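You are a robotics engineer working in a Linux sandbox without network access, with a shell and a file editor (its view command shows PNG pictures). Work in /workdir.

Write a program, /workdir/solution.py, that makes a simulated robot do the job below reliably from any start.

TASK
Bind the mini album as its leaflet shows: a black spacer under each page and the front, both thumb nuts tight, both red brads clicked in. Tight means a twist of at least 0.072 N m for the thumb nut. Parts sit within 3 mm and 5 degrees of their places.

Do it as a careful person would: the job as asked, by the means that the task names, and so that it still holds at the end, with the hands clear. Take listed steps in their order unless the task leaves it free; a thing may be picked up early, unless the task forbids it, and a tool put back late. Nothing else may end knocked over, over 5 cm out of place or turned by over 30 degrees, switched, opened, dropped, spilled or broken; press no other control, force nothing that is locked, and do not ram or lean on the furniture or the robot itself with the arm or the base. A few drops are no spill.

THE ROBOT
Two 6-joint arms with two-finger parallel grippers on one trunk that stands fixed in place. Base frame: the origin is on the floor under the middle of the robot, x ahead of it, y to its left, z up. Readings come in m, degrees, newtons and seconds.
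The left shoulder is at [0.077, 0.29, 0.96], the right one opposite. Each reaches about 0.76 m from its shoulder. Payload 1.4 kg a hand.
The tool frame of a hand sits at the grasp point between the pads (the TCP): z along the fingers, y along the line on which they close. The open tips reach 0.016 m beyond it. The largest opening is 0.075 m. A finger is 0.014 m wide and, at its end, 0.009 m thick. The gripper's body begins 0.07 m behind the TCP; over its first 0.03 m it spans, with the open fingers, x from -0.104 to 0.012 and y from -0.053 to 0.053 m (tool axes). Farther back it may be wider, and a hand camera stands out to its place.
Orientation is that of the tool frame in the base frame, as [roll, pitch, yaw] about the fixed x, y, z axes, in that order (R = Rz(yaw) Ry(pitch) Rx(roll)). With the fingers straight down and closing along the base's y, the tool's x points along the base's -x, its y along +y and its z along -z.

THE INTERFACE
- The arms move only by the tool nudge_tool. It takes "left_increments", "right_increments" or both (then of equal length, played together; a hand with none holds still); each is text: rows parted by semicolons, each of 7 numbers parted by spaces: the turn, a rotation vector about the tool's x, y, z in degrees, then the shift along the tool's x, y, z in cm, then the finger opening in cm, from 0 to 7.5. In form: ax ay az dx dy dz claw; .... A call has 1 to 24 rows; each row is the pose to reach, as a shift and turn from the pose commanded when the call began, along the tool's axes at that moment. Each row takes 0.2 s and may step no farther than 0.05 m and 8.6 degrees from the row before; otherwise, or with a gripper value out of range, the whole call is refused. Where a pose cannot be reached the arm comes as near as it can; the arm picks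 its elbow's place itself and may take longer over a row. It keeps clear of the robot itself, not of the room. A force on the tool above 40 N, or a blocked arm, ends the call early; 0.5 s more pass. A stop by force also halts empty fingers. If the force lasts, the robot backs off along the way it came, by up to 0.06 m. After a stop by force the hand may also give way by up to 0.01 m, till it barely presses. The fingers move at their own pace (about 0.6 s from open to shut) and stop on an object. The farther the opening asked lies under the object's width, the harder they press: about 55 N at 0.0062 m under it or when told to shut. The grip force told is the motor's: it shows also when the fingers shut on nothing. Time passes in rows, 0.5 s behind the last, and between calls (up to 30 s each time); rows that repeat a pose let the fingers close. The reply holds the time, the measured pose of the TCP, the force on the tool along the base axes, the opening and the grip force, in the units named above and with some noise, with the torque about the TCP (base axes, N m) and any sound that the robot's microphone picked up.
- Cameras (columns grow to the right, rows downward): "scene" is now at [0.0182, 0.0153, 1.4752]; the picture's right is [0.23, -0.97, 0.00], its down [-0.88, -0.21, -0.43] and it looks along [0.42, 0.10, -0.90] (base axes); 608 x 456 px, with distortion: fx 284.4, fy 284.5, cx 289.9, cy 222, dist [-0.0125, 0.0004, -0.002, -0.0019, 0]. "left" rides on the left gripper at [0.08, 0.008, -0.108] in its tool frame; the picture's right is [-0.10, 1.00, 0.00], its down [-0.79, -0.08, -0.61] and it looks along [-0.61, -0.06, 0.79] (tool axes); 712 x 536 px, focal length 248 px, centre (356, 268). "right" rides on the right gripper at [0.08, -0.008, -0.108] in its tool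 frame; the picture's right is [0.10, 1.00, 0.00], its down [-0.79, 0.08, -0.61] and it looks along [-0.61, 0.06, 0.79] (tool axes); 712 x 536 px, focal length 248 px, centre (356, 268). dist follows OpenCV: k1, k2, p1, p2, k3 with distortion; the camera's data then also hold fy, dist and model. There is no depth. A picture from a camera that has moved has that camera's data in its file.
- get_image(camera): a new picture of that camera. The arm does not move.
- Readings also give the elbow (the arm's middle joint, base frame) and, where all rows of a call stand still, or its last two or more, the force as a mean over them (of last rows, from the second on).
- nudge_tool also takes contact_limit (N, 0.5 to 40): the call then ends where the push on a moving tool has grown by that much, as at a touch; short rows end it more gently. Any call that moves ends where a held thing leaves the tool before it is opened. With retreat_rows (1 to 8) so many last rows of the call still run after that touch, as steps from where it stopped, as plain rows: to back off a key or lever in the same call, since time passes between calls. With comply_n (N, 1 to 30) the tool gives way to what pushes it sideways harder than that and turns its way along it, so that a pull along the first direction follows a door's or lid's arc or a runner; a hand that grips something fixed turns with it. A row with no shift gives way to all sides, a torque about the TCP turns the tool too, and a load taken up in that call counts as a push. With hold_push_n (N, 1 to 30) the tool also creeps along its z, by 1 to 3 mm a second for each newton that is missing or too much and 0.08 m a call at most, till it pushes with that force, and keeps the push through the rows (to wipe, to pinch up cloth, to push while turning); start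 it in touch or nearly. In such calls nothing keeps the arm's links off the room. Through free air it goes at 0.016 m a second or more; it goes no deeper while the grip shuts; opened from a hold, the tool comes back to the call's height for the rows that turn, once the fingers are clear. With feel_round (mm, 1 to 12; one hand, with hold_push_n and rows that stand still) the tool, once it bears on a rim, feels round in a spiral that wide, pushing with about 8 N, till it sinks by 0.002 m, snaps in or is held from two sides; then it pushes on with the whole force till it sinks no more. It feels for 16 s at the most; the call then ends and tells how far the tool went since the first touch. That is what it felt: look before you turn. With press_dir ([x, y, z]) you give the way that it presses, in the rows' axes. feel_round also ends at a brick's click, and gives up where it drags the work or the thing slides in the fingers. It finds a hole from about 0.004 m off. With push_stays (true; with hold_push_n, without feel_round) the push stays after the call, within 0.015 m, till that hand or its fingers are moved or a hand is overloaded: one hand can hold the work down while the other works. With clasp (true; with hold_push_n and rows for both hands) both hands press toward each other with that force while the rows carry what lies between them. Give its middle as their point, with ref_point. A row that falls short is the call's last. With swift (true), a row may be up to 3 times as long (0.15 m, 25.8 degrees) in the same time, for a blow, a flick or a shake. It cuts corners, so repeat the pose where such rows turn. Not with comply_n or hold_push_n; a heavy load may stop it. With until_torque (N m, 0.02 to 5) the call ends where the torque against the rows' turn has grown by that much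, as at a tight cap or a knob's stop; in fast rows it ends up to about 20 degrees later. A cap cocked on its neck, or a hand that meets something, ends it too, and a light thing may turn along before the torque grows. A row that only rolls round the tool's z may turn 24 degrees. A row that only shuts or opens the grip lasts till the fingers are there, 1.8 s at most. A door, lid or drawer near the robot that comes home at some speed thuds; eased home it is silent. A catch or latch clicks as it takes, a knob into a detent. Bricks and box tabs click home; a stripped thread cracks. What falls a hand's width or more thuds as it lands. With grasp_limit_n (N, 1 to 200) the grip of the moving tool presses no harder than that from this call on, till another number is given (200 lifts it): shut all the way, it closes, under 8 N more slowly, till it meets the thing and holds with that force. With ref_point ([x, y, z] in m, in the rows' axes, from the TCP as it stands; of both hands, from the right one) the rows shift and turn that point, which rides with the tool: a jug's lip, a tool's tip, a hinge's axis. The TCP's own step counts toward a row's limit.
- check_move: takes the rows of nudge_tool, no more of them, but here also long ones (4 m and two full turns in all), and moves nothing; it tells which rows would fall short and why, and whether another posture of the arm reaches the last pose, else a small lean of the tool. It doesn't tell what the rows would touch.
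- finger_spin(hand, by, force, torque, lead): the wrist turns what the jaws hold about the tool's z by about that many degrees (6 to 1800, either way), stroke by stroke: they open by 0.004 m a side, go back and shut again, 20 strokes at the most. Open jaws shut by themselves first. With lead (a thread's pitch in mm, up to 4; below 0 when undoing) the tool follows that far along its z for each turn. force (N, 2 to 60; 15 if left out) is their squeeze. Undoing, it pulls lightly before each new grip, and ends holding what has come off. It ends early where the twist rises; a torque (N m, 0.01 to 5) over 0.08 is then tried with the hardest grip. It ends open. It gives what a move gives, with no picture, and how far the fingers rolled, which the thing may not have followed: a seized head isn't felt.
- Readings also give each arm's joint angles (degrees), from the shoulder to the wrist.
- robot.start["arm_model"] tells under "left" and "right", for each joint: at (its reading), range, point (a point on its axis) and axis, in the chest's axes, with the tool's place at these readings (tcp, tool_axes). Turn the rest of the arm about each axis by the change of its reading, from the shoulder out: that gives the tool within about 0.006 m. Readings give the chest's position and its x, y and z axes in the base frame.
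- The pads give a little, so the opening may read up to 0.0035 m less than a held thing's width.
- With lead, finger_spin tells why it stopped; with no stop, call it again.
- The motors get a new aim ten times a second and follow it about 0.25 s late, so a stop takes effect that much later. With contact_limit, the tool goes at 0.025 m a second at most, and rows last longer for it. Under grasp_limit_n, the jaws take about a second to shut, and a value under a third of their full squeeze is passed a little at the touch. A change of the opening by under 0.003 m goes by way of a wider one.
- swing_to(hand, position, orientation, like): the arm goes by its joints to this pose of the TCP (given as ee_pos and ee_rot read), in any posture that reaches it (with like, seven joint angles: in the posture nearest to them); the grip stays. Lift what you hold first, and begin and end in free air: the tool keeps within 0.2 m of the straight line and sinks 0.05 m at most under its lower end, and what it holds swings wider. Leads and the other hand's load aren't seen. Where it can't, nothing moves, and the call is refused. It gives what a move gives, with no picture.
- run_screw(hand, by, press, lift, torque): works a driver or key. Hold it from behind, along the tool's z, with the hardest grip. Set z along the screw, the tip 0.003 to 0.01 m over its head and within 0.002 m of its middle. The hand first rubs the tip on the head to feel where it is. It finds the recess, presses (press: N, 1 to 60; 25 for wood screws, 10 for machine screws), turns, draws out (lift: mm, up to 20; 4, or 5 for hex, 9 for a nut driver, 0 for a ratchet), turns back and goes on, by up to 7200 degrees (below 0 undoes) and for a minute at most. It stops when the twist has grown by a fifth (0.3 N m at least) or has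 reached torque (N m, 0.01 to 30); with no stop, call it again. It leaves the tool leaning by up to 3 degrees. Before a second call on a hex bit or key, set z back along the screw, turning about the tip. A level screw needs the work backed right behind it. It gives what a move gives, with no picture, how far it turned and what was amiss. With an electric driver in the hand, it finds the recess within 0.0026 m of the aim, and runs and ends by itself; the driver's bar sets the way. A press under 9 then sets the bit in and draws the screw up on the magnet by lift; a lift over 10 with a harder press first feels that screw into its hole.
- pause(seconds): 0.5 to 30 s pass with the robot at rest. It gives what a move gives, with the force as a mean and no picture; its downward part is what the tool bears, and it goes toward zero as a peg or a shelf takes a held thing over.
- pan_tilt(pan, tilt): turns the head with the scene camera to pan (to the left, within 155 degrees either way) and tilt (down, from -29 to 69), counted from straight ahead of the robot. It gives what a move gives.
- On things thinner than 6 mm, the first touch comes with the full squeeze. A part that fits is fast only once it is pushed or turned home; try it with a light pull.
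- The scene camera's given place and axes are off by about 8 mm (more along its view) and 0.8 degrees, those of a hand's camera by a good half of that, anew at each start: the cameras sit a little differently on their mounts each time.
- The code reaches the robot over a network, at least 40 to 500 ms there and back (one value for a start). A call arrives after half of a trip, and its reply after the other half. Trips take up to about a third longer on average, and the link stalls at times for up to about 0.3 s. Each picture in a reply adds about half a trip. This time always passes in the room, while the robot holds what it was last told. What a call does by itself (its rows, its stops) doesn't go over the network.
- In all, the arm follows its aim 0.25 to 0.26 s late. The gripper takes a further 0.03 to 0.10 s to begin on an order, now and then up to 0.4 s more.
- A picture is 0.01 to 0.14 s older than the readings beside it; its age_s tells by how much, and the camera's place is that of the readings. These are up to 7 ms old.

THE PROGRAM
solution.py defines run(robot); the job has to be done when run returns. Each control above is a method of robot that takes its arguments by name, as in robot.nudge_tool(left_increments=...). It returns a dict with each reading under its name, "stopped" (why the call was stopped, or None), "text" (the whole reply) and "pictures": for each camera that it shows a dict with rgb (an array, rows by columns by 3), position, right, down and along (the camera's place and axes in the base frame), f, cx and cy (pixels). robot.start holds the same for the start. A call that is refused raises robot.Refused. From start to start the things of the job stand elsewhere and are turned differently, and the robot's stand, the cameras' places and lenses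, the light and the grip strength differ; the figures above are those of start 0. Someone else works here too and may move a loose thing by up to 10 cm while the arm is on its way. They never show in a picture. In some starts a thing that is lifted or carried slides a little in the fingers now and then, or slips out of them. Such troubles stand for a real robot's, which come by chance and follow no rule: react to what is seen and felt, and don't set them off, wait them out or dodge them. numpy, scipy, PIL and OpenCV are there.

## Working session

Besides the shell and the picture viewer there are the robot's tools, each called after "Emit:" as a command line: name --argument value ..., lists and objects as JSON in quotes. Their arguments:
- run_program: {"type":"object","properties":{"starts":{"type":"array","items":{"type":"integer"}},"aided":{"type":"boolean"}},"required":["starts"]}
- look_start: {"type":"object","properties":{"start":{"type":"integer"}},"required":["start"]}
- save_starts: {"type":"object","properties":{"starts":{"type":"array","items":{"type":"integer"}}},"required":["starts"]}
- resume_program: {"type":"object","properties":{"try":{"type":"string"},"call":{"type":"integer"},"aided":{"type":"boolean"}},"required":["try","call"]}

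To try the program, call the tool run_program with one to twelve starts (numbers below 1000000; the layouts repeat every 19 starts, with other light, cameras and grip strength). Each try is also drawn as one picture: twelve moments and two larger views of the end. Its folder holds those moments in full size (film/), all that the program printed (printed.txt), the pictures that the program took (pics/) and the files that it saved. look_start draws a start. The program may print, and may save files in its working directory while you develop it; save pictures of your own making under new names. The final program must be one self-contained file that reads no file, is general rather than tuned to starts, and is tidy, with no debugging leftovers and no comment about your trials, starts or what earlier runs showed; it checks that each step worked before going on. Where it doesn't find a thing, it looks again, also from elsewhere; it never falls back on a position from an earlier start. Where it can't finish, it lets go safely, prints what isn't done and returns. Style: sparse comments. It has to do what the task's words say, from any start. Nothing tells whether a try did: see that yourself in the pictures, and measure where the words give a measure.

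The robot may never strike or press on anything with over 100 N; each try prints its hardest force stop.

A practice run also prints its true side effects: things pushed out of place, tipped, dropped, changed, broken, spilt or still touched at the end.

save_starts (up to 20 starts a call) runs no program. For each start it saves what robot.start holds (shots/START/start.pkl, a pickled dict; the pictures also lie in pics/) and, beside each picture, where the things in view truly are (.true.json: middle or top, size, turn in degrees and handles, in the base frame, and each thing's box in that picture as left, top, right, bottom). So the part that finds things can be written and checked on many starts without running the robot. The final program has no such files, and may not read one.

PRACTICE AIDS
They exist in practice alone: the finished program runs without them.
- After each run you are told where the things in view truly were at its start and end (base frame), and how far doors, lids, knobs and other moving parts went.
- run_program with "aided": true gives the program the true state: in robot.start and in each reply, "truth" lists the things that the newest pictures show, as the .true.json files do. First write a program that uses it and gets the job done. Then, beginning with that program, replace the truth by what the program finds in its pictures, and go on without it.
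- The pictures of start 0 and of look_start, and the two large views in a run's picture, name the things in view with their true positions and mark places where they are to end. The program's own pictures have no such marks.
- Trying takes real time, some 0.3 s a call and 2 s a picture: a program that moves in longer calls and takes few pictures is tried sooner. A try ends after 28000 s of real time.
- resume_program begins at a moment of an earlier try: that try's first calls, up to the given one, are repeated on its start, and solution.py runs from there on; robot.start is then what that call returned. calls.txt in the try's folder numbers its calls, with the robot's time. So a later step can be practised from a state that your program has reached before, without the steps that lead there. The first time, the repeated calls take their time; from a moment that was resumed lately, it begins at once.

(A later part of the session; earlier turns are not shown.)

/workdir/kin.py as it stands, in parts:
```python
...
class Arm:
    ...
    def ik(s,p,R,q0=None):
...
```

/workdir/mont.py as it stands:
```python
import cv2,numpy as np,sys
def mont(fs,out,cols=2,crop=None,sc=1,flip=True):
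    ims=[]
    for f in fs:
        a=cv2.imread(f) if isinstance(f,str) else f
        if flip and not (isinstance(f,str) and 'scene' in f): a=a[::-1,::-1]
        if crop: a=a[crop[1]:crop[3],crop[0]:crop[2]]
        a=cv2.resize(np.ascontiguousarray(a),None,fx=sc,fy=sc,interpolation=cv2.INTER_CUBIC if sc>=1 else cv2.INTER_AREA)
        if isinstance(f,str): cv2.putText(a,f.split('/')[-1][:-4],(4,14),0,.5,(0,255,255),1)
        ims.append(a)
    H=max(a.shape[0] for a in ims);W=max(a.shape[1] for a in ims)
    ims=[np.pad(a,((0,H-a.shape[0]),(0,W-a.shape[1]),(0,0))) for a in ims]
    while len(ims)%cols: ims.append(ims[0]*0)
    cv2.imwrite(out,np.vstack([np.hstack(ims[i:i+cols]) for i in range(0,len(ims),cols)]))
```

```bash
cd /workdir; ls -l --time-style=full-iso runs/003_start*/log.pkl; cat > an1.py <<'EOF'
import pickle,numpy as np
from kin import *
np.set_printoptions(suppress=True,linewidth=200,precision=2)
LOG,PICS,M=pickle.load(open('runs/003_start0/log.pkl','rb'))
A={h:Arm(M[h]) for h in M}
for h in ['right']:
  for L in LOG:
    if L['h']!=h or L['tag']=='' : continue
    if L['tag'] in('step1','turn0'): continue
    q0=np.radians(L['q'])
    qm,e=A[h].ik(*L['pose'],q0); qc,e2=A[h].ik(*L['cmd'],q0)
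    i=A[h].idx
    print(L['tag'],'cmd',((L['cmd'][0]-[.377,-.026,.83])*1000).round(1),'err',((L['pose'][0]-L['cmd'][0])*1000).round(1),'dq',np.degrees(qm-qc)[i], ('ik-read',np.degrees(qm-q0)[i].round(1)) if L['tag']=='view' else np.array(L['f']))
EOF
python3 an1.py
```

```text
-rw-r--r-- 1 agent agent 52817617 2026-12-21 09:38:10.645371410 +0000 runs/003_start0/log.pkl
-rw-r--r-- 1 agent agent 52817617 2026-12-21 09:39:11.273373500 +0000 runs/003_start3/log.pkl
view cmd [ 0.  0. 50.] err [ 0.3 -0.1  2.7] dq [-0.08 -0.38  0.    0.08 -0.02  0.32] ('ik-read', array([-0. , -0.1,  0. ,  0.1, -0. ,  0.1]))
view cmd [0. 0. 0.] err [0.1 0.1 2.8] dq [-0.03 -0.59  0.34 -0.15 -0.03  0.17] ('ik-read', array([ 0. , -0.1,  0. ,  0. , -0. , -0.1]))
view cmd [-30.  20.  10.] err [-0.6 -0.8 -2. ] dq [-0.02  0.2   0.16 -0.08  0.02 -0.02] ('ik-read', array([-0., -0.,  0., -0.,  0., -0.]))
view cmd [ 0.  0. 10.] err [-2.   0.1 -2. ] dq [ 0.2   0.2   0.14  0.05  0.07 -0.  ] ('ik-read', array([ 0. , -0. , -0.1,  0.1, -0. ,  0.1]))
view cmd [20. 20. 20.] err [-0.7  0.1  0.8] dq [ 0.22 -0.74  0.94 -0.71  0.49  0.33] ('ik-read', array([ 0.1, -0.1,  0.1, -0.1, -0. ,  0.1]))
view cmd [0. 0. 0.] err [-0.6 -0.5 -1.7] dq [-0.15  0.12  0.15 -0.2  -0.4  -0.47] ('ik-read', array([-0. , -0. ,  0.1, -0.1, -0. ,  0. ]))
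view cmd [ 0.  0. 10.] err [-1.1 -0.3 -1.9] dq [ 0.11  0.13  0.24 -0.18  0.12  0.01] ('ik-read', array([ 0. , -0. ,  0. , -0.1,  0. , -0.1]))
view cmd [ 20. -20.  20.] err [-5.   1.2  0. ] dq [ 0.36 -0.44 -0.15 -0.32 -0.41  0.38] ('ik-read', array([ 0. , -0. ,  0.1, -0.1,  0. ,  0.1]))
view cmd [ 0.  0. 10.] err [-3.2 -0.1 -3.5] dq [ 0.38 -3.23  6.2  -5.94  0.32  0.61] ('ik-read', array([-0. ,  0. , -0. ,  0.1,  0. ,  0. ]))
view cmd [0. 0. 0.] err [-2.3 -0.5 -3.6] dq [ 0.27 -2.57  5.35 -5.77  0.22  0.46] ('ik-read', array([ 0. , -0. ,  0. , -0.1,  0. ,  0. ]))
view cmd [ 0.  0. 30.] err [-4.5  0.7 -4. ] dq [ 0.39 -3.57  6.82 -6.76 -0.18  0.62] ('ik-read', array([ 0. , -0.1,  0.1, -0.1,  0. ,  0. ]))
view cmd [-30.   0.   0.] err [-1.   1.5 -1. ] dq [ 0.21 -3.85  6.32 -6.57 -0.08  0.11] ('ik-read', array([ 0. ,  0. ,  0.1, -0.1,  0. ,  0. ]))
hyst cmd [0. 0. 0.] err [-2.1 -0.4 -4.9] dq [-0.08 -2.47  5.51 -5.89 -0.5   0.13] [ 2.6  1.  -1. ]
hyst cmd [0. 0. 0.] err [-2.4  2.5  0.5] dq [ 0.27 -3.6   6.1  -6.48 -0.48  0.38] [-1.6 -0.6  0.8]
hyst cmd [0. 0. 0.] err [-3.3  1.9 -5.2] dq [ 0.27 -2.36  5.39 -5.89 -0.49  0.38] [ 1.6  1.6 -0.3]
hyst cmd [0. 0. 0.] err [-0.7  1.   0.7] dq [ 0.01 -3.51  5.89 -6.37 -0.41  0.01] [-0.8 -1.9  0.6]
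hyst cmd [0. 0. 0.] err [0.4 2.  1.5] dq [ 0.03 -3.36  5.45 -6.17 -0.42  0.03] [ 0.7 -0.7  1.6]
hyst cmd [0. 0. 0.] err [-3.2  0.  -6.9] dq [ 0.05 -2.39  5.87 -6.34 -0.51  0.06] [ 3.3  0.9 -1.7]
step0 cmd [1.5 0.  0. ] err [-2.4 -0.3 -5.7] dq [-0.02 -2.55  5.84 -6.26 -0.42  0.19] [-4.7 -3.7  0.2]
step0 cmd [3. 0. 0.] err [-2.4  0.5 -4. ] dq [ 0.06 -2.79  5.84 -6.22 -0.46  0.27] [-3.6 -2.6 -0.6]
step0 cmd [4.5 0.  0. ] err [-2.6  1.7 -2.8] dq [ 0.22 -3.06  6.01 -6.43 -0.42  0.33] [-2.8 -1.7 -0.2]
step0 cmd [6. 0. 0.] err [-1.9  2.6 -0.5] dq [ 0.24 -3.32  5.9  -6.36 -0.47  0.45] [-1.1 -0.7 -1. ]
step0 cmd [7.5 0.  0. ] err [-2.2  2.5 -0.5] dq [ 0.25 -3.38  6.02 -6.41 -0.48  0.36] [-0.7 -0.6  0.5]
step0 cmd [9. 0. 0.] err [-1.7  2.  -0.2] dq [ 0.15 -3.39  5.98 -6.36 -0.5   0.26] [-5.1 -3.2  0.8]
step0 cmd [7.5 0.  0. ] err [-0.2  2.3  0.6] dq [ 0.07 -3.24  5.52 -6.15 -0.51  0.18] [ 5.1  2.9 -0.1]
step0 cmd [6. 0. 0.] err [-1.5  1.6 -1.7] dq [ 0.12 -2.98  5.61 -6.11 -0.44  0.13] [1.3 1.1 0. ]
step0 cmd [4.5 0.  0. ] err [-2.2  1.  -2.6] dq [ 0.09 -2.79  5.5  -5.87 -0.48  0.  ] [ 7.   3.6 -0.6]
step0 cmd [3. 0. 0.] err [-1.8  0.4 -4.2] dq [ 0.01 -2.49  5.36 -5.84 -0.44  0.02] [ 3.1  1.2 -0.4]
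step0 cmd [1.5 0.  0. ] err [-1.7 -0.2 -3.4] dq [-0.08 -2.76  5.64 -6.04 -0.47 -0.07] [1.1 0.8 0. ]
step0 cmd [0. 0. 0.] err [-1.3 -0.3 -3.7] dq [-0.11 -2.59  5.4  -5.88 -0.45 -0.1 ] [ 2.9  0.6 -0.6]
step0 cmd [-1.5  0.   0. ] err [-1.9 -0.2 -3.7] dq [-0.05 -2.66  5.52 -5.93 -0.44 -0.04] [5.6 2.  0.3]
step0 cmd [-3.  0.  0.] err [-2.3  0.  -3.6] dq [ 0.01 -2.71  5.56 -5.93 -0.43  0.02] [2.1 1.1 0.3]
step0 cmd [-4.5  0.   0. ] err [-2.  -0.4 -3.7] dq [-0.06 -2.68  5.54 -5.93 -0.43 -0.05] [3.2 1.9 0. ]
step0 cmd [-6.  0.  0.] err [-1.9 -0.5 -3.7] dq [-0.07 -2.67  5.5  -5.91 -0.42 -0.06] [ 2.8  0.8 -0.1]
step0 cmd [-7.5  0.   0. ] err [-2.2 -0.2 -4.2] dq [-0.05 -2.6   5.53 -5.99 -0.51 -0.04] [1.5 1.3 0.6]
step0 cmd [-9.  0.  0.] err [-2.  -0.1 -3.6] dq [-0.02 -2.7   5.54 -6.   -0.42 -0.01] [2.6 1.  1.1]
step0 cmd [-7.5  0.   0. ] err [-3.3 -0.5 -4. ] dq [-0.   -2.91  6.01 -6.26 -0.53  0.01] [-0.6 -0.1 -0.1]
step0 cmd [-6.  0.  0.] err [-3.   0.3 -2.3] dq [ 0.08 -3.22  6.11 -6.36 -0.48  0.19] [ 0.2 -1.6  0.5]
step0 cmd [-4.5  0.   0. ] err [-2.8  0.8 -1.1] dq [ 0.11 -3.33  6.02 -6.25 -0.5   0.22] [-1.8 -1.7  0.7]
step0 cmd [-3.  0.  0.] err [-2.9  1.3 -0.9] dq [ 0.2  -3.51  6.26 -6.53 -0.43  0.31] [-0.9 -1.5  0.1]
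step0 cmd [-1.5  0.   0. ] err [-2.7  1.5 -0.6] dq [ 0.2  -3.49  6.17 -6.46 -0.44  0.31] [-1.4 -1.3  0.6]
step0 cmd [0. 0. 0.] err [-2.5  2.5 -0.4] dq [ 0.3  -3.37  5.93 -6.34 -0.44  0.4 ] [-5.6 -4.4 -0.3]
step2 cmd [0.  0.  1.5] err [-1.9  0.5 -1.5] dq [ 0.03 -3.3   6.07 -6.44 -0.46 -0.07] [-5.4 -3.4 -0.6]
step2 cmd [0. 0. 3.] err [-1.3  0.3 -1.9] dq [-0.04 -3.22  6.01 -6.47 -0.45 -0.04] [-0.8 -0.1  0.2]
step2 cmd [0.  0.  4.5] err [-1.2  0.1 -2.6] dq [-0.07 -3.09  5.95 -6.44 -0.44 -0.06] [-1.6  0.2 -0.4]
step2 cmd [0. 0. 6.] err [-1.5 -0.1 -3.6] dq [-0.1  -2.98  6.02 -6.5  -0.52 -0.09] [ 1.2  0.6 -0.4]
step2 cmd [0.  0.  7.5] err [-2.5 -0.5 -4.6] dq [-0.05 -2.96  6.21 -6.51 -0.48 -0.04] [ 3.1  1.9 -1.6]
step2 cmd [0. 0. 9.] err [-3.1 -0.6 -5.1] dq [-0.01 -2.94  6.29 -6.51 -0.47 -0.1 ] [-2.8 -1.8 -0.7]
step2 cmd [0.  0.  7.5] err [-2.6 -0.5 -3.3] dq [-0.04 -3.09  6.1  -6.28 -0.48 -0.03] [-0.1 -0.5 -0.6]
step2 cmd [0. 0. 6.] err [-2.3 -0.1 -1.9] dq [-0.03 -3.19  5.94 -6.11 -0.5  -0.02] [1.4 0.3 0.5]
step2 cmd [0.  0.  4.5] err [-2.2  0.4 -0.7] dq [ 0.01 -3.29  5.83 -6.   -0.51  0.03] [-3.7 -2.2 -0.6]
step2 cmd [0. 0. 3.] err [-1.6  0.7  0.6] dq [ 0.02 -3.44  5.77 -6.01 -0.45  0.03] [ 1.5 -0.1  0.5]
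step2 cmd [0.  0.  1.5] err [-0.9  1.2  1. ] dq [ 0.02 -3.37  5.57 -5.98 -0.47  0.03] [-0.5 -0.6  0.2]
step2 cmd [0. 0. 0.] err [-0.6  1.6  1.7] dq [ 0.03 -3.41  5.48 -5.95 -0.48  0.04] [-0.6  0.2  0.4]
step2 cmd [ 0.   0.  -1.5] err [-1.   0.3  1.1] dq [-0.07 -3.42  5.64 -5.9  -0.45  0.04] [-4.3 -3.   0.9]
step2 cmd [ 0.  0. -3.] err [-1.4  1.1  1.1] dq [ 0.05 -3.37  5.57 -5.88 -0.45  0.06] [3.7 1.1 0.9]
step2 cmd [ 0.   0.  -4.5] err [-1.3  1.   0.9] dq [ 0.04 -3.26  5.43 -5.76 -0.43  0.05] [-1.1 -1.3  0.4]
step2 cmd [ 0.  0. -6.] err [-1.   1.4  1.9] dq [ 0.06 -3.33  5.32 -5.67 -0.45  0.06] [-1.7 -1.1  0.3]
step2 cmd [ 0.   0.  -7.5] err [0.2 1.  1.9] dq [-0.1  -3.34  5.37 -5.9  -0.49  0.01] [-0.8  0.6  2.1]
step2 cmd [ 0.  0. -9.] err [-1.   1.6  0.8] dq [ 0.08 -3.19  5.38 -5.87 -0.45  0.09] [0.3 0.1 0.5]
step2 cmd [ 0.   0.  -7.5] err [-1.   1.7 -0.5] dq [ 0.09 -3.06  5.48 -6.1  -0.45  0.1 ] [1.  0.1 1.2]
step2 cmd [ 0.  0. -6.] err [-0.9  1.3 -1.8] dq [ 0.04 -2.9   5.51 -6.19 -0.43  0.05] [0.7 0.9 0.1]
step2 cmd [ 0.   0.  -4.5] err [-1.5  1.2 -3.1] dq [ 0.05 -2.79  5.66 -6.33 -0.51  0.06] [ 0.  -0.4  0.9]
step2 cmd [ 0.  0. -3.] err [-2.2  0.5 -4.8] dq [ 0.04 -2.7   5.89 -6.47 -0.47  0.15] [ 1.1  1.1 -0.6]
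step2 cmd [ 0.   0.  -1.5] err [-2.7  0.3 -4.8] dq [ 0.06 -2.72  5.91 -6.36 -0.46  0.07] [ 0.4  0.6 -0.9]
step2 cmd [0. 0. 0.] err [-3.3 -0.4 -5.5] dq [ 0.04 -2.78  6.18 -6.47 -0.44  0.15] [-0.4 -0.3 -1.9]
turn1 cmd [0. 0. 0.] err [-2.9  0.5 -4. ] dq [ 0.11 -2.98  6.13 -6.48 -0.44  0.13] [-0.6 -0.3  0. ]
turn1 cmd [0. 0. 0.] err [-2.2  2.1 -0.3] dq [ 0.19 -3.25  5.69 -6.01 -0.53  0.34] [-2.3 -0.3  0. ]
turn1 cmd [0. 0. 0.] err [-2.2  2.3 -0.4] dq [ 0.34 -3.45  5.98 -6.32 -0.21  0.49] [-2.6 -1.2 -0.3]
turn1 cmd [0. 0. 0.] err [-1.5  1.5 -0.5] dq [ 0.05 -3.41  5.99 -6.36 -0.58  0.23] [-2.4 -1.7  0. ]
turn1 cmd [0. 0. 0.] err [-2.1  2.2 -1.3] dq [ 0.1  -3.04  5.62 -6.06 -0.78  0.17] [-0.3 -1.   0.6]
turn1 cmd [0. 0. 0.] err [-2.7  0.6 -2.8] dq [ 0.06 -2.85  5.62 -5.83 -0.54  0.2 ] [-1.1 -0.7  0.1]
turn1 cmd [0. 0. 0.] err [-2.6  1.2 -3.7] dq [ 0.06 -2.66  5.56 -5.99 -0.69  0.2 ] [1.4 1.2 0.3]
turn1 cmd [0. 0. 0.] err [-2.6  0.8 -3.8] dq [-0.01 -2.78  5.82 -6.26 -0.77  0.11] [3.6 2.7 0.2]
turn1 cmd [0. 0. 0.] err [-2.8  1.  -4. ] dq [-0.03 -2.67  5.72 -6.19 -0.91  0.09] [1.7 1.4 0.1]
turn1 cmd [0. 0. 0.] err [-2.9  0.4 -4.2] dq [ 0.03 -2.55  5.51 -5.89 -0.62  0.01] [-2.3 -2.7 -0.8]
turn1 cmd [0. 0. 0.] err [-2.3  0.6 -2.8] dq [-0.03 -2.64  5.34 -5.77 -0.69 -0.06] [ 1.3  1.  -0.1]
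turn1 cmd [0. 0. 0.] err [-2.2  0.6 -2.8] dq [-0.06 -2.61  5.32 -5.81 -0.76 -0.21] [ 2.9  1.6 -0.1]
turn1 cmd [0. 0. 0.] err [-3.1  0.  -3. ] dq [ 0.04 -2.93  5.85 -6.12 -0.52 -0.1 ] [-0.7 -1.4 -0.7]
turn1 cmd [0. 0. 0.] err [-1.7  0.4 -1.4] dq [ 0.08 -3.28  6.   -6.43 -0.24  0.03] [-3.2 -3.   0.1]
turn1 cmd [0. 0. 0.] err [-1.2  1.  -0.5] dq [-0.01 -3.4   6.03 -6.55 -0.53  0.08] [-0.8  0.   1.4]
turn1 cmd [0. 0. 0.] err [-2.1  1.5 -0.4] dq [ 0.2  -3.26  5.71 -6.05 -0.32  0.2 ] [-1.9 -2.6 -0.2]
turn2 cmd [0. 0. 0.] err [-1.8  1.2 -0.2] dq [ 0.17 -3.42  5.92 -6.21 -0.26  0.46] [0.  0.8 0.8]
turn2 cmd [0. 0. 0.] err [-2.1  1.2 -0.2] dq [ 0.18 -3.49  6.03 -6.26 -0.28  0.57] [-0.5 -0.9  1.5]
turn2 cmd [0. 0. 0.] err [-1.8  0.4 -0.3] dq [ 0.05 -3.54  6.15 -6.32 -0.31  0.55] [-5.2 -2.2  0.6]
turn2 cmd [0. 0. 0.] err [-2.4  2.2 -0.6] dq [ 0.29 -3.24  5.72 -6.09 -0.34  0.29] [ 4.9  4.3 -0.8]
turn2 cmd [0. 0. 0.] err [-1.6  1.7 -0.8] dq [ 0.19 -3.1   5.53 -6.03 -0.34 -0.12] [-0.1  0.6 -0.3]
turn2 cmd [0. 0. 0.] err [-2.3  1.3 -2. ] dq [ 0.18 -3.06  5.78 -6.2  -0.38 -0.02] [-0.8  0.5 -0.4]
turn2 cmd [0. 0. 0.] err [-2.4  1.7 -2.1] dq [ 0.24 -3.01  5.7  -6.19 -0.35 -0.06] [0.8 0.3 0.3]
turn2 cmd [0. 0. 0.] err [-1.9  1.8 -2.1] dq [ 0.23 -2.94  5.59 -6.15 -0.31  0.13] [ 0.4  0.5 -0.1]
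turn2 cmd [0. 0. 0.] err [-1.9  2.  -2. ] dq [ 0.22 -2.88  5.47 -6.08 -0.39 -0.07] [ 0.4 -0.1 -0.4]
turn2 cmd [0. 0. 0.] err [-2.   1.4 -2.5] dq [ 0.19 -2.75  5.37 -5.91 -0.33 -0.11] [1.4 1.7 0.3]
turn2 cmd [0. 0. 0.] err [-3.3  2.2 -3.2] dq [ 0.3  -2.82  5.7  -6.24 -0.52 -0.18] [ 5.9  4.5 -1.3]
turn2 cmd [0. 0. 0.] err [-2.9  1.6 -3.4] dq [ 0.2  -2.6   5.38 -5.84 -0.53  0.11] [ 1.4  1.1 -0.5]
turn2 cmd [0. 0. 0.] err [-2.6  0.6 -3.1] dq [ 0.07 -2.99  5.97 -6.34 -0.5   0.19] [ 5.4  4.8 -0.9]
turn2 cmd [0. 0. 0.] err [-3.6  1.  -3.6] dq [ 0.15 -2.97  6.06 -6.34 -0.61  0.27] [-3.6 -2.5 -0.3]
turn2 cmd [0. 0. 0.] err [-3.5  0.4 -3.6] dq [ 0.1  -3.07  6.22 -6.41 -0.53  0.42] [-3.2 -1.   1.2]
turn2 cmd [0. 0. 0.] err [-3.8  0.6 -3.5] dq [ 0.14 -3.14  6.32 -6.43 -0.54  0.66] [-1.2 -0.3  0.6]
```

```bash
cd /workdir; cat > an2.py <<'EOF'
import cv2,numpy as np,json
from scipy.spatial.transform import Rotation as Rot
K=np.array([[248.2,0,356],[0,248.2,268],[0,0,1]])
def un(p,ox=0,oy=0): 
    p=(np.array(p,float)-[ox,oy]+.5)/2-.5+130
    return np.array([711,535])-p
def rect(f,obj,pts,rng=(90,50),s=6):
    im=cv2.imread(f)
    ok,r,t=cv2.solvePnP(np.array(obj,float),pts,K,None,flags=cv2.SOLVEPNP_IPPE)
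    R=cv2.Rodrigues(r)[0]
    print((cv2.projectPoints(np.array(obj,float),r,t,K,None)[0][:,0]-pts).round(1).ravel(),'cam',(-R.T@t).ravel().round(1))
    X,Y=np.meshgrid(np.arange(-rng[0],rng[0],1/s),np.arange(rng[1],-rng[1],-1/s))
    P=np.dstack([X,Y,0*X])@R.T+t.ravel()
    u=(P[...,:2]/P[...,2:]*248.2+[356,268]).astype('f4')
    o=cv2.remap(im,u[...,0],u[...,1],cv2.INTER_CUBIC)
    for x in range(-rng[0],rng[0],10): cv2.line(o,((x+rng[0])*s,0),((x+rng[0])*s,8),(0,255,255)); cv2.putText(o,str(x),((x+rng[0])*s-8,20),0,.35,(0,255,255))
    for y in range(-rng[1],rng[1],10): cv2.line(o,(0,(rng[1]-y)*s),(8,(rng[1]-y)*s),(0,255,255)); cv2.putText(o,str(y),(10,(rng[1]-y)*s+4),0,.35,(0,255,255))
    return o
d='runs/002_start0/pics/'
C=[(-62.5,29,0),(-62.5,-29,0),(62.5,-29,0),(62.5,29,0)]
a=rect(d+'023_right.png',C,un([(335,567),(535,587),(535,256),(398,249)]),(110,60),4)
b=rect(d+'021_right.png',C,un([(1212,1020),(1169,1165),(1548,1195),(1524,1039)],900,700),(110,60),4)
c=rect(d+'010_left.png',C,un([(538,248),(406,263),(429,611),(629,585)]),(70,40),6)
e=rect(d+'013_left.png',C,un([(1201,300),(1185,461),(1564,427),(1516,278)],900,0),(70,40),6)
from mont import mont
mont([a,b,c,e],'v/a.png',2,flip=False)
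EOF
python3 an2.py
```

```text
[ 2.2  0.5 -2.4 -0.1  1.6 -0.  -1.5 -0.2] cam [-91.  -10.8 157.2]
[-0.1 -0.   0.1  0.  -0.1 -0.   0.1  0. ] cam [  5.  -76.7 169.9]
[-0.2  0.   0.2  0.  -0.3 -0.   0.3 -0. ] cam [ 66.  -15.8 171.9]
[ 1.4 -0.1 -1.4  0.1  1.3 -0.2 -1.3  0.1] cam [-15.8 -57.7 171.4]
```

View /workdir/v/a.png

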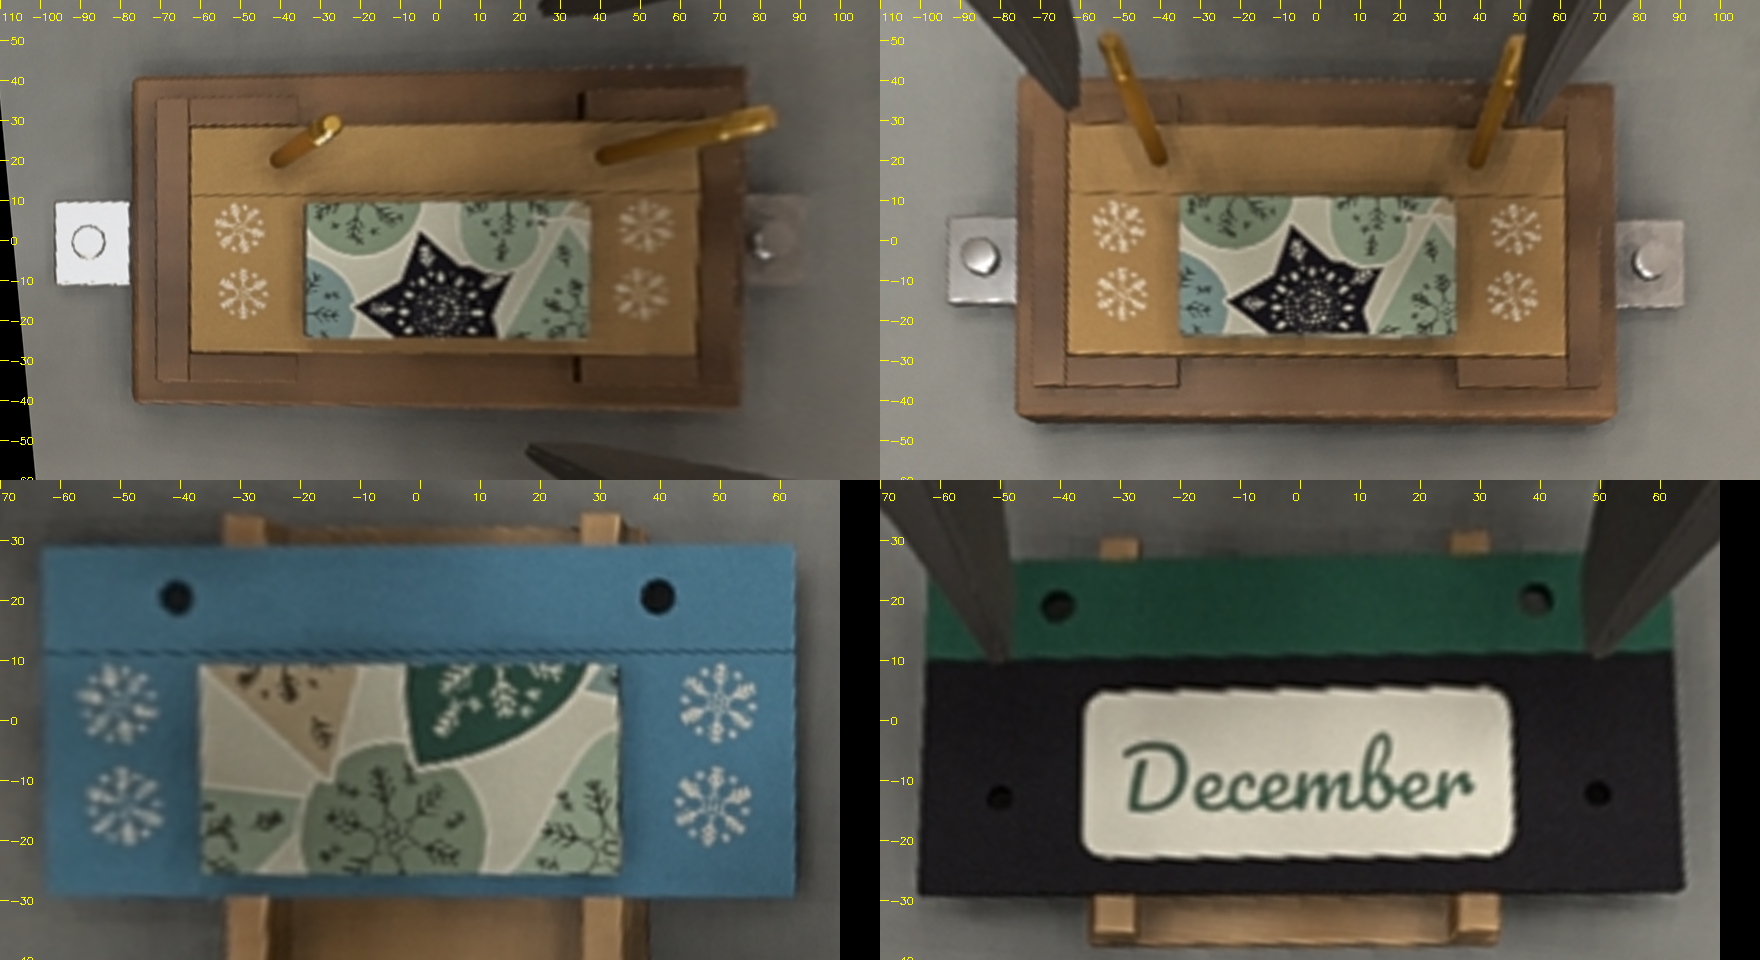

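```bash
cd /workdir; cat > an3.py <<'EOF'
import cv2,numpy as np,pickle
from mont import mont
ims=[]
for s in range(19):
    p=pickle.load(open(f'shots/{s}/start.pkl','rb'))['pictures']['scene']
    U,V=np.meshgrid(np.arange(-.42,.42,.002),np.arange(.38,-.10,-.002))
    c=.7071
    P=np.dstack([.377+c*U+c*V,-.026-c*U+c*V,0*U+.755])-p['position']
    R=np.array([p['right'],p['down'],p['along']])
    u=cv2.projectPoints((P@R.T).reshape(-1,3),np.zeros(3),np.zeros(3),np.array([[p['f'],0,p['cx']],[0,p['fy'],p['cy']],[0,0,1]]),p['dist'])[0].reshape(*U.shape,2).astype('f4')
    ims.append(cv2.remap(p['rgb'][...,::-1].copy(),u[...,0],u[...,1],cv2.INTER_CUBIC))
mont(ims,'v/a.png',4,flip=False)
EOF
python3 an3.py
```

```text
(no output)
```

View /workdir/v/a.png

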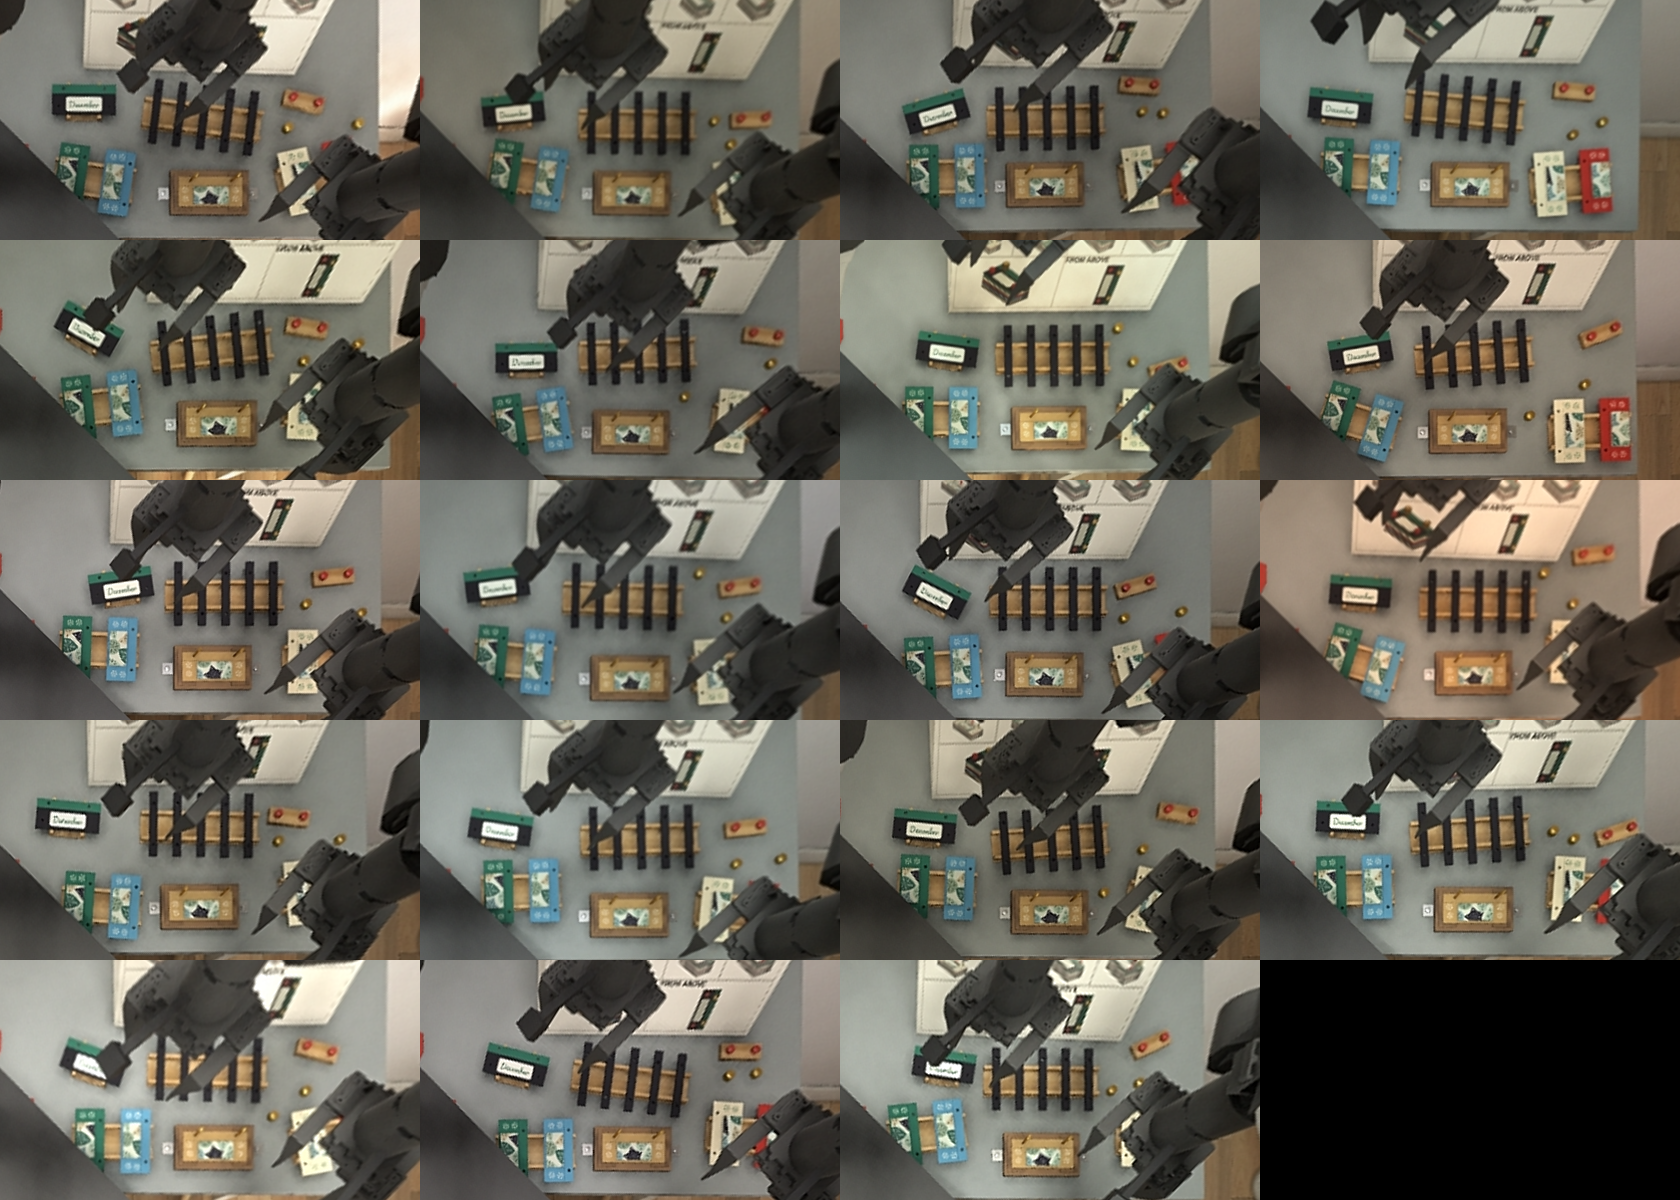

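```bash
cd /workdir; cat > an4.py <<'EOF'
import cv2,numpy as np,pickle
from mont import mont
ims=[]
for s in (0,3):
    LOG,PICS,M=pickle.load(open(f'runs/003_start{s}/log.pkl','rb'))
    G=[p for p in PICS if p['tag']=='grip']
    print([p['w'] for p in G])
    if s==0: ims+=[G[i]['pic']['rgb'][...,::-1] for i in (0,2,4,5,7,9)]
mont(ims,'v/a.png',3,(150,60,560,330),1.5)
EOF
python3 an4.py
```

```text
[0.075, 0.058, 0.0351, 0.0162, 0.0, 0.075, 0.0579, 0.0351, 0.0159, 0.0]
[0.0749, 0.0582, 0.0348, 0.0158, 0.0, 0.075, 0.058, 0.0348, 0.016, 0.0]
```

View /workdir/v/a.png

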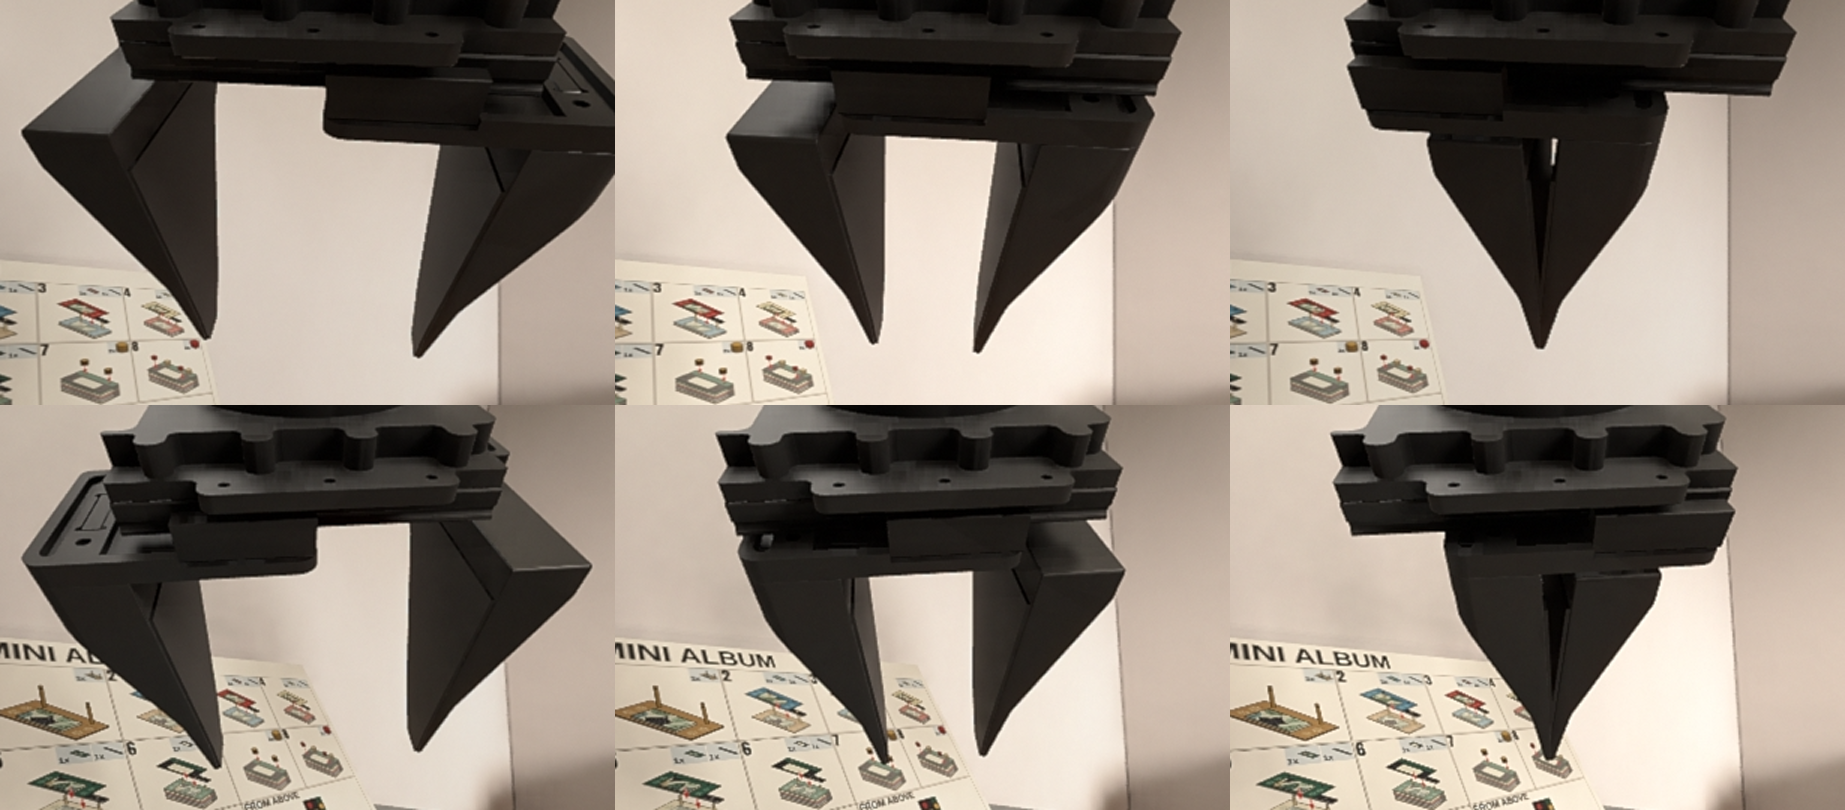

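```bash
cd /workdir; cat > an5.py <<'EOF'
import cv2,numpy as np,pickle
from scipy.optimize import least_squares
from scipy.spatial.transform import Rotation as Rot
np.set_printoptions(suppress=True,linewidth=200,precision=2)
out=[]
for s in (0,3):
  LOG,PICS,M=pickle.load(open(f'runs/003_start{s}/log.pkl','rb'))
  for h in ('right','left'):
    G=[p for p in PICS if p['tag']=='grip' and p['h']==h][:4]
    pic=G[0]['pic'];p,R=G[0]['pose']
    Rc=R.T@np.array([pic['right'],pic['down'],pic['along']]).T; pc=R.T@(pic['position']-p)
    def proj(P,d=np.zeros(6)):
        q=(P-pc-d[:3])@(Rc@Rot.from_rotvec(d[3:]).as_matrix()); return q[...,:2]/q[...,2:]*248.2+[356,268]
    obs=[]
    for g in G:
        im=g['pic']['rgb'].astype('f4').mean(2)
        big=cv2.resize(im,None,fx=4,fy=4,interpolation=cv2.INTER_CUBIC)
        m=(big<85).astype('u1'); m=cv2.morphologyEx(m,cv2.MORPH_OPEN,np.ones((5,5)))
        n,lab=cv2.connectedComponents(m); m=lab==lab[-60,1400]
        for sd in (-1,1):
            u=proj(np.array([0,sd*g['w']/2,.016])); mid=proj(np.array([0,0,.016]))
            ys,xs=np.nonzero(m); xs=(xs+.5)/4-.5; ys=(ys+.5)/4-.5
            k=(abs(xs-u[0])<(25 if g['w']>.03 else 14))&(abs(ys-u[1])<30)
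            y0=ys[k].min(); x0=xs[k&(ys<y0+1)].mean()
            obs.append((sd,g['w'],x0,y0))
    obs=np.array(obs)
    def f(x):
        P=np.c_[0*obs[:,0],obs[:,0]*(obs[:,1]/2+x[6]),0*obs[:,0]+.016]
        return np.r_[(proj(P,x[:6])-obs[:,2:]).ravel()/.3,x[3:6]/.01]
    r=least_squares(f,np.zeros(7),loss='soft_l1',x_scale=.001)
    print(s,h,pc*1000,'d',r.x[:3]*1000,np.degrees(r.x[3:6]),'e',r.x[6]*1000,(r.fun[:16]*.3).round(1))
    if s==0 and h=='right':
        # finger silhouettes seen in the tool's y-z plane
        for g in G:
            im=cv2.resize(g['pic']['rgb'][...,::-1],None,fx=8,fy=8,interpolation=cv2.INTER_CUBIC)
            for sd in (-1,1):
                u=(proj(np.array([0,sd*g['w']/2,.016]),r.x[:6])*8).astype(int)
                c=im.copy()
                for x,z in [(0,16),(0,8),(0,0),(7,16),(-7,16),(7,0),(-7,0),(7,8),(-7,8)]:
                    v=(proj(np.array([x*1e-3,sd*g['w']/2,z*1e-3]),r.x[:6])+.5)*8-.5; cv2.circle(c,tuple(v.astype(int)),3,(0,255,0) if x==0 else (0,0,255) if x>0 else (255,100,0),-1)
                out.append(c[u[1]-130:u[1]+330,u[0]-180:u[0]+180])
from mont import mont
mont([out[i] for i in (0,1,6,7)],'v/a.png',4)
EOF
python3 an5.py
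```

```text
0 right [  80.68   -7.85 -107.74] d [-8.43  1.36  8.24] [ 0.    0.05 -0.09] e 1.5054043983820116 [-0.   0.1  0.   0.2  0.1 -0.1 -0.  -0.1 -0.1  0.  -0.1 -0.1  0.  -0.   0.  -0. ]
0 left [  80.5     7.41 -106.92] d [-6.65  4.53 -1.07] [-0.   -0.1   0.08] e 1.7768565116027344 [-0.2  0.1 -0.  -0.   0.3  0.1  0.   0.  -0.1 -0.1 -0.1  0.2  0.1 -0.2  0.1 -0.1]
3 right [  80.03   -7.35 -107.25] d [-9.46 -6.1   0.51] [-0.03  0.64 -0.03] e 1.6869163471343054 [11.9 16.3  1.2  4.  -0.5 -0.2 -0.1 -0.2  0.  -0.1 -0.4  0.  -0.1 -0.1  0.1 -0.2]
3 left [  81.56    7.69 -108.08] d [-9.43  3.48  2.84] [-0.03 -0.41 -0.03] e 1.688782889389243 [-0.2 -0.1 -0.1 -0.   0.  -0.  -0.2  0.  -0.   0.   2.2 -0.2  0.2  0.4 -0.  -0. ]
```

View /workdir/v/a.png

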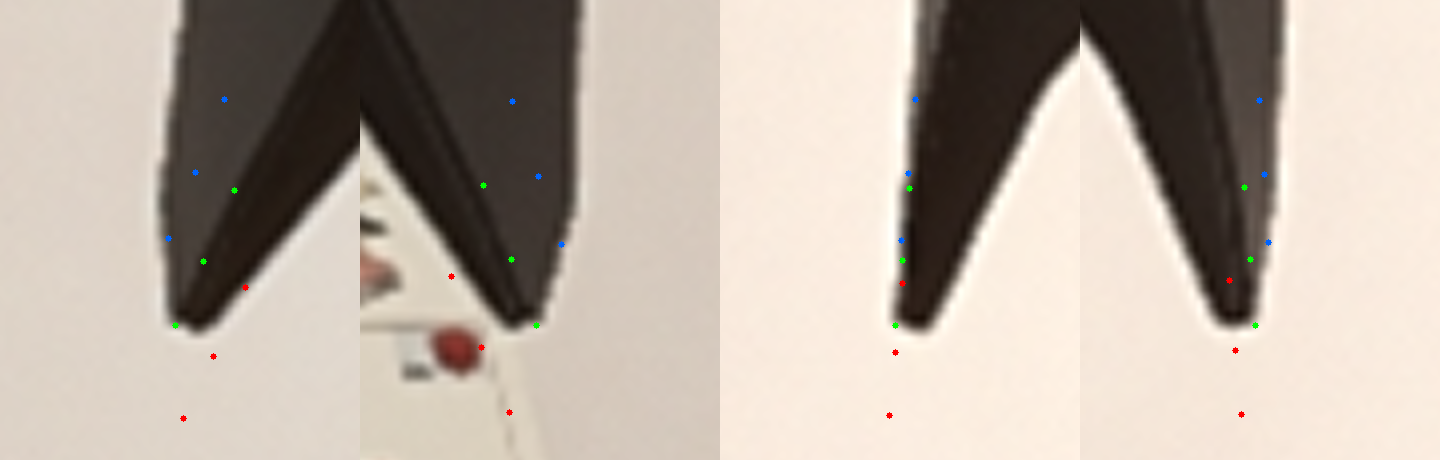

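```bash
cd /workdir; cat > an6.py <<'EOF'
import cv2,numpy as np,pickle
from scipy.optimize import least_squares
np.set_printoptions(suppress=True,linewidth=200,precision=1)
LOG,PICS,M=pickle.load(open('runs/003_start0/log.pkl','rb'))
G=[p for p in PICS if p['tag']=='grip' and p['h']=='right']
pic=G[0]['pic'];p,R=G[0]['pose']
Rc=R.T@np.array([pic['right'],pic['down'],pic['along']]).T; pc=R.T@(pic['position']-p)*1000+[-8.43+6,1.36,8.24]
def proj(P):
    q=(P-pc)@Rc; return q[...,:2]/q[...,2:]*248.2+[356,268]
def un(x,y): return np.array([711,535])-((np.array([x,y])+.5)/1.5-.5+[150,60])
def tri(obs,sd):
    f=lambda P:np.concatenate([proj(np.array([P[0],sd*(w/2+P[1]),P[2]]))-un(*u) for w,u in obs])
    r=least_squares(f,[0,0,0.]);print(r.x,r.fun)
def plane(w,u,sd):
    f=lambda P:proj(np.array([P[0],sd*(w/2),P[1]]))-un(*u)
    print('plane',least_squares(f,[0,0.]).x)
tri([(75,(22,133)),(35,(111,138))],1)
tri([(75,(42,168)),(35,(121,172))],1)
tri([(75,(208,338)),(35,(260,344))],1)
tri([(35,(233,295)),(0,(289,298))],1)
tri([(75,(217,305)),(35,(268,312))],1)
plane(75,(217,305),1);plane(75,(216,85),1);plane(75,(412,330),-1);plane(75,(440,145),-1);plane(75,(133,165),1);plane(75,(503,190),-1)
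tri([(75,(323,130)),(35,(200,132))],-1)
EOF
python3 an6.py
```

```text
[  5.   25.4 -59.3] [ 0.  -0.2 -0.   0.2]
[  1.7  28.8 -49. ] [-0.   0.2  0.  -0.2]
[ 4.4  1.3 18.5] [ 0.  -0.6 -0.   0.5]
[  6.1   6.4 -11.2] [-0.   0.4  0.  -0.4]
[-7.2 -0.3 13.1] [ 0.1 -1.  -0.1  1. ]
plane [-8.3 13.6]
plane [-54.5 -47.1]
plane [-4.7 15.1]
plane [-40.7 -37.5]
plane [  9.5 -56. ]
plane [ 13.3 -57.4]
[ 19.6 -34.4 -69.8] [ 0.1 -2.6 -0.1  2.7]
```

```bash
cd /workdir; python3 - <<'EOF'
import cv2,numpy as np
np.set_printoptions(suppress=True,precision=2)
d='runs/002_start0/pics/'
def col(f,pts,ox,oy):
    im=cv2.imread(d+f)[::-1,::-1,::-1].astype(float)
    g=lambda p:np.median(im[130+(p[1]-oy)//2-1:130+(p[1]-oy)//2+2,130+(p[0]-ox)//2-1:130+(p[0]-ox)//2+2].reshape(-1,3),0)
    t=g(pts['table']);print(f,t)
    for k,p in pts.items(): print('  ',k,g(p)/t)
col('010_left.png',dict(table=(700,600),blue=(570,440),green=(295,470),wood=(370,420),rail=(370,505),panel=(470,450),panel2=(450,380),plate=(60,600),finger=(260,200)),0,0)
col('013_left.png',dict(table=(1350,560),black=(1230,440),band=(1350,310),label=(1300,420),leaflet=(1480,180),hole=(1228,409)),900,0)
col('021_right.png',dict(table=(1350,1300),kraft=(1350,1045),kraft2=(1200,1150),holder=(1350,1210),holder2=(1545,1080),post=(1475,1030),spacer=(1350,860),tab=(1110,1110)),900,700)
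col('026_right.png',dict(table=(1200,560),cream=(1330,560),red=(1630,560),nut=(1398,205),nut2=(1398,220),brad=(1428,135),block=(1470,160)),900,0)
EOF
```

```text
010_left.png [125. 122. 114.]
   table [1. 1. 1.]
   blue [0.57 0.91 1.15]
   green [0.22 0.48 0.4 ]
   wood [0.97 0.77 0.55]
   rail [1.12 0.89 0.66]
   panel [1.32 1.33 1.25]
   panel2 [0.72 0.8  0.7 ]
   plate [0.33 0.31 0.3 ]
   finger [0.48 0.47 0.46]
013_left.png [130. 127. 120.]
   table [1. 1. 1.]
   black [0.21 0.2  0.23]
   band [0.21 0.46 0.38]
   label [1.48 1.47 1.4 ]
   leaflet [1.25 1.2  1.13]
   hole [0.1  0.09 0.08]
021_right.png [117. 113. 106.]
   table [1. 1. 1.]
   kraft [1.15 0.9  0.58]
   kraft2 [1.47 1.19 0.78]
   holder [0.97 0.75 0.6 ]
   holder2 [0.81 0.6  0.46]
   post [0.86 0.6  0.2 ]
   spacer [0.32 0.3  0.34]
   tab [1.52 1.55 1.59]
026_right.png [107. 104.  96.]
   table [1. 1. 1.]
   cream [1.61 1.47 1.28]
   red [1.33 0.35 0.3 ]
   nut [1.41 1.12 0.5 ]
   nut2 [0.63 0.47 0.15]
   brad [1.51 0.74 0.73]
   block [1.5  1.19 0.85]
```

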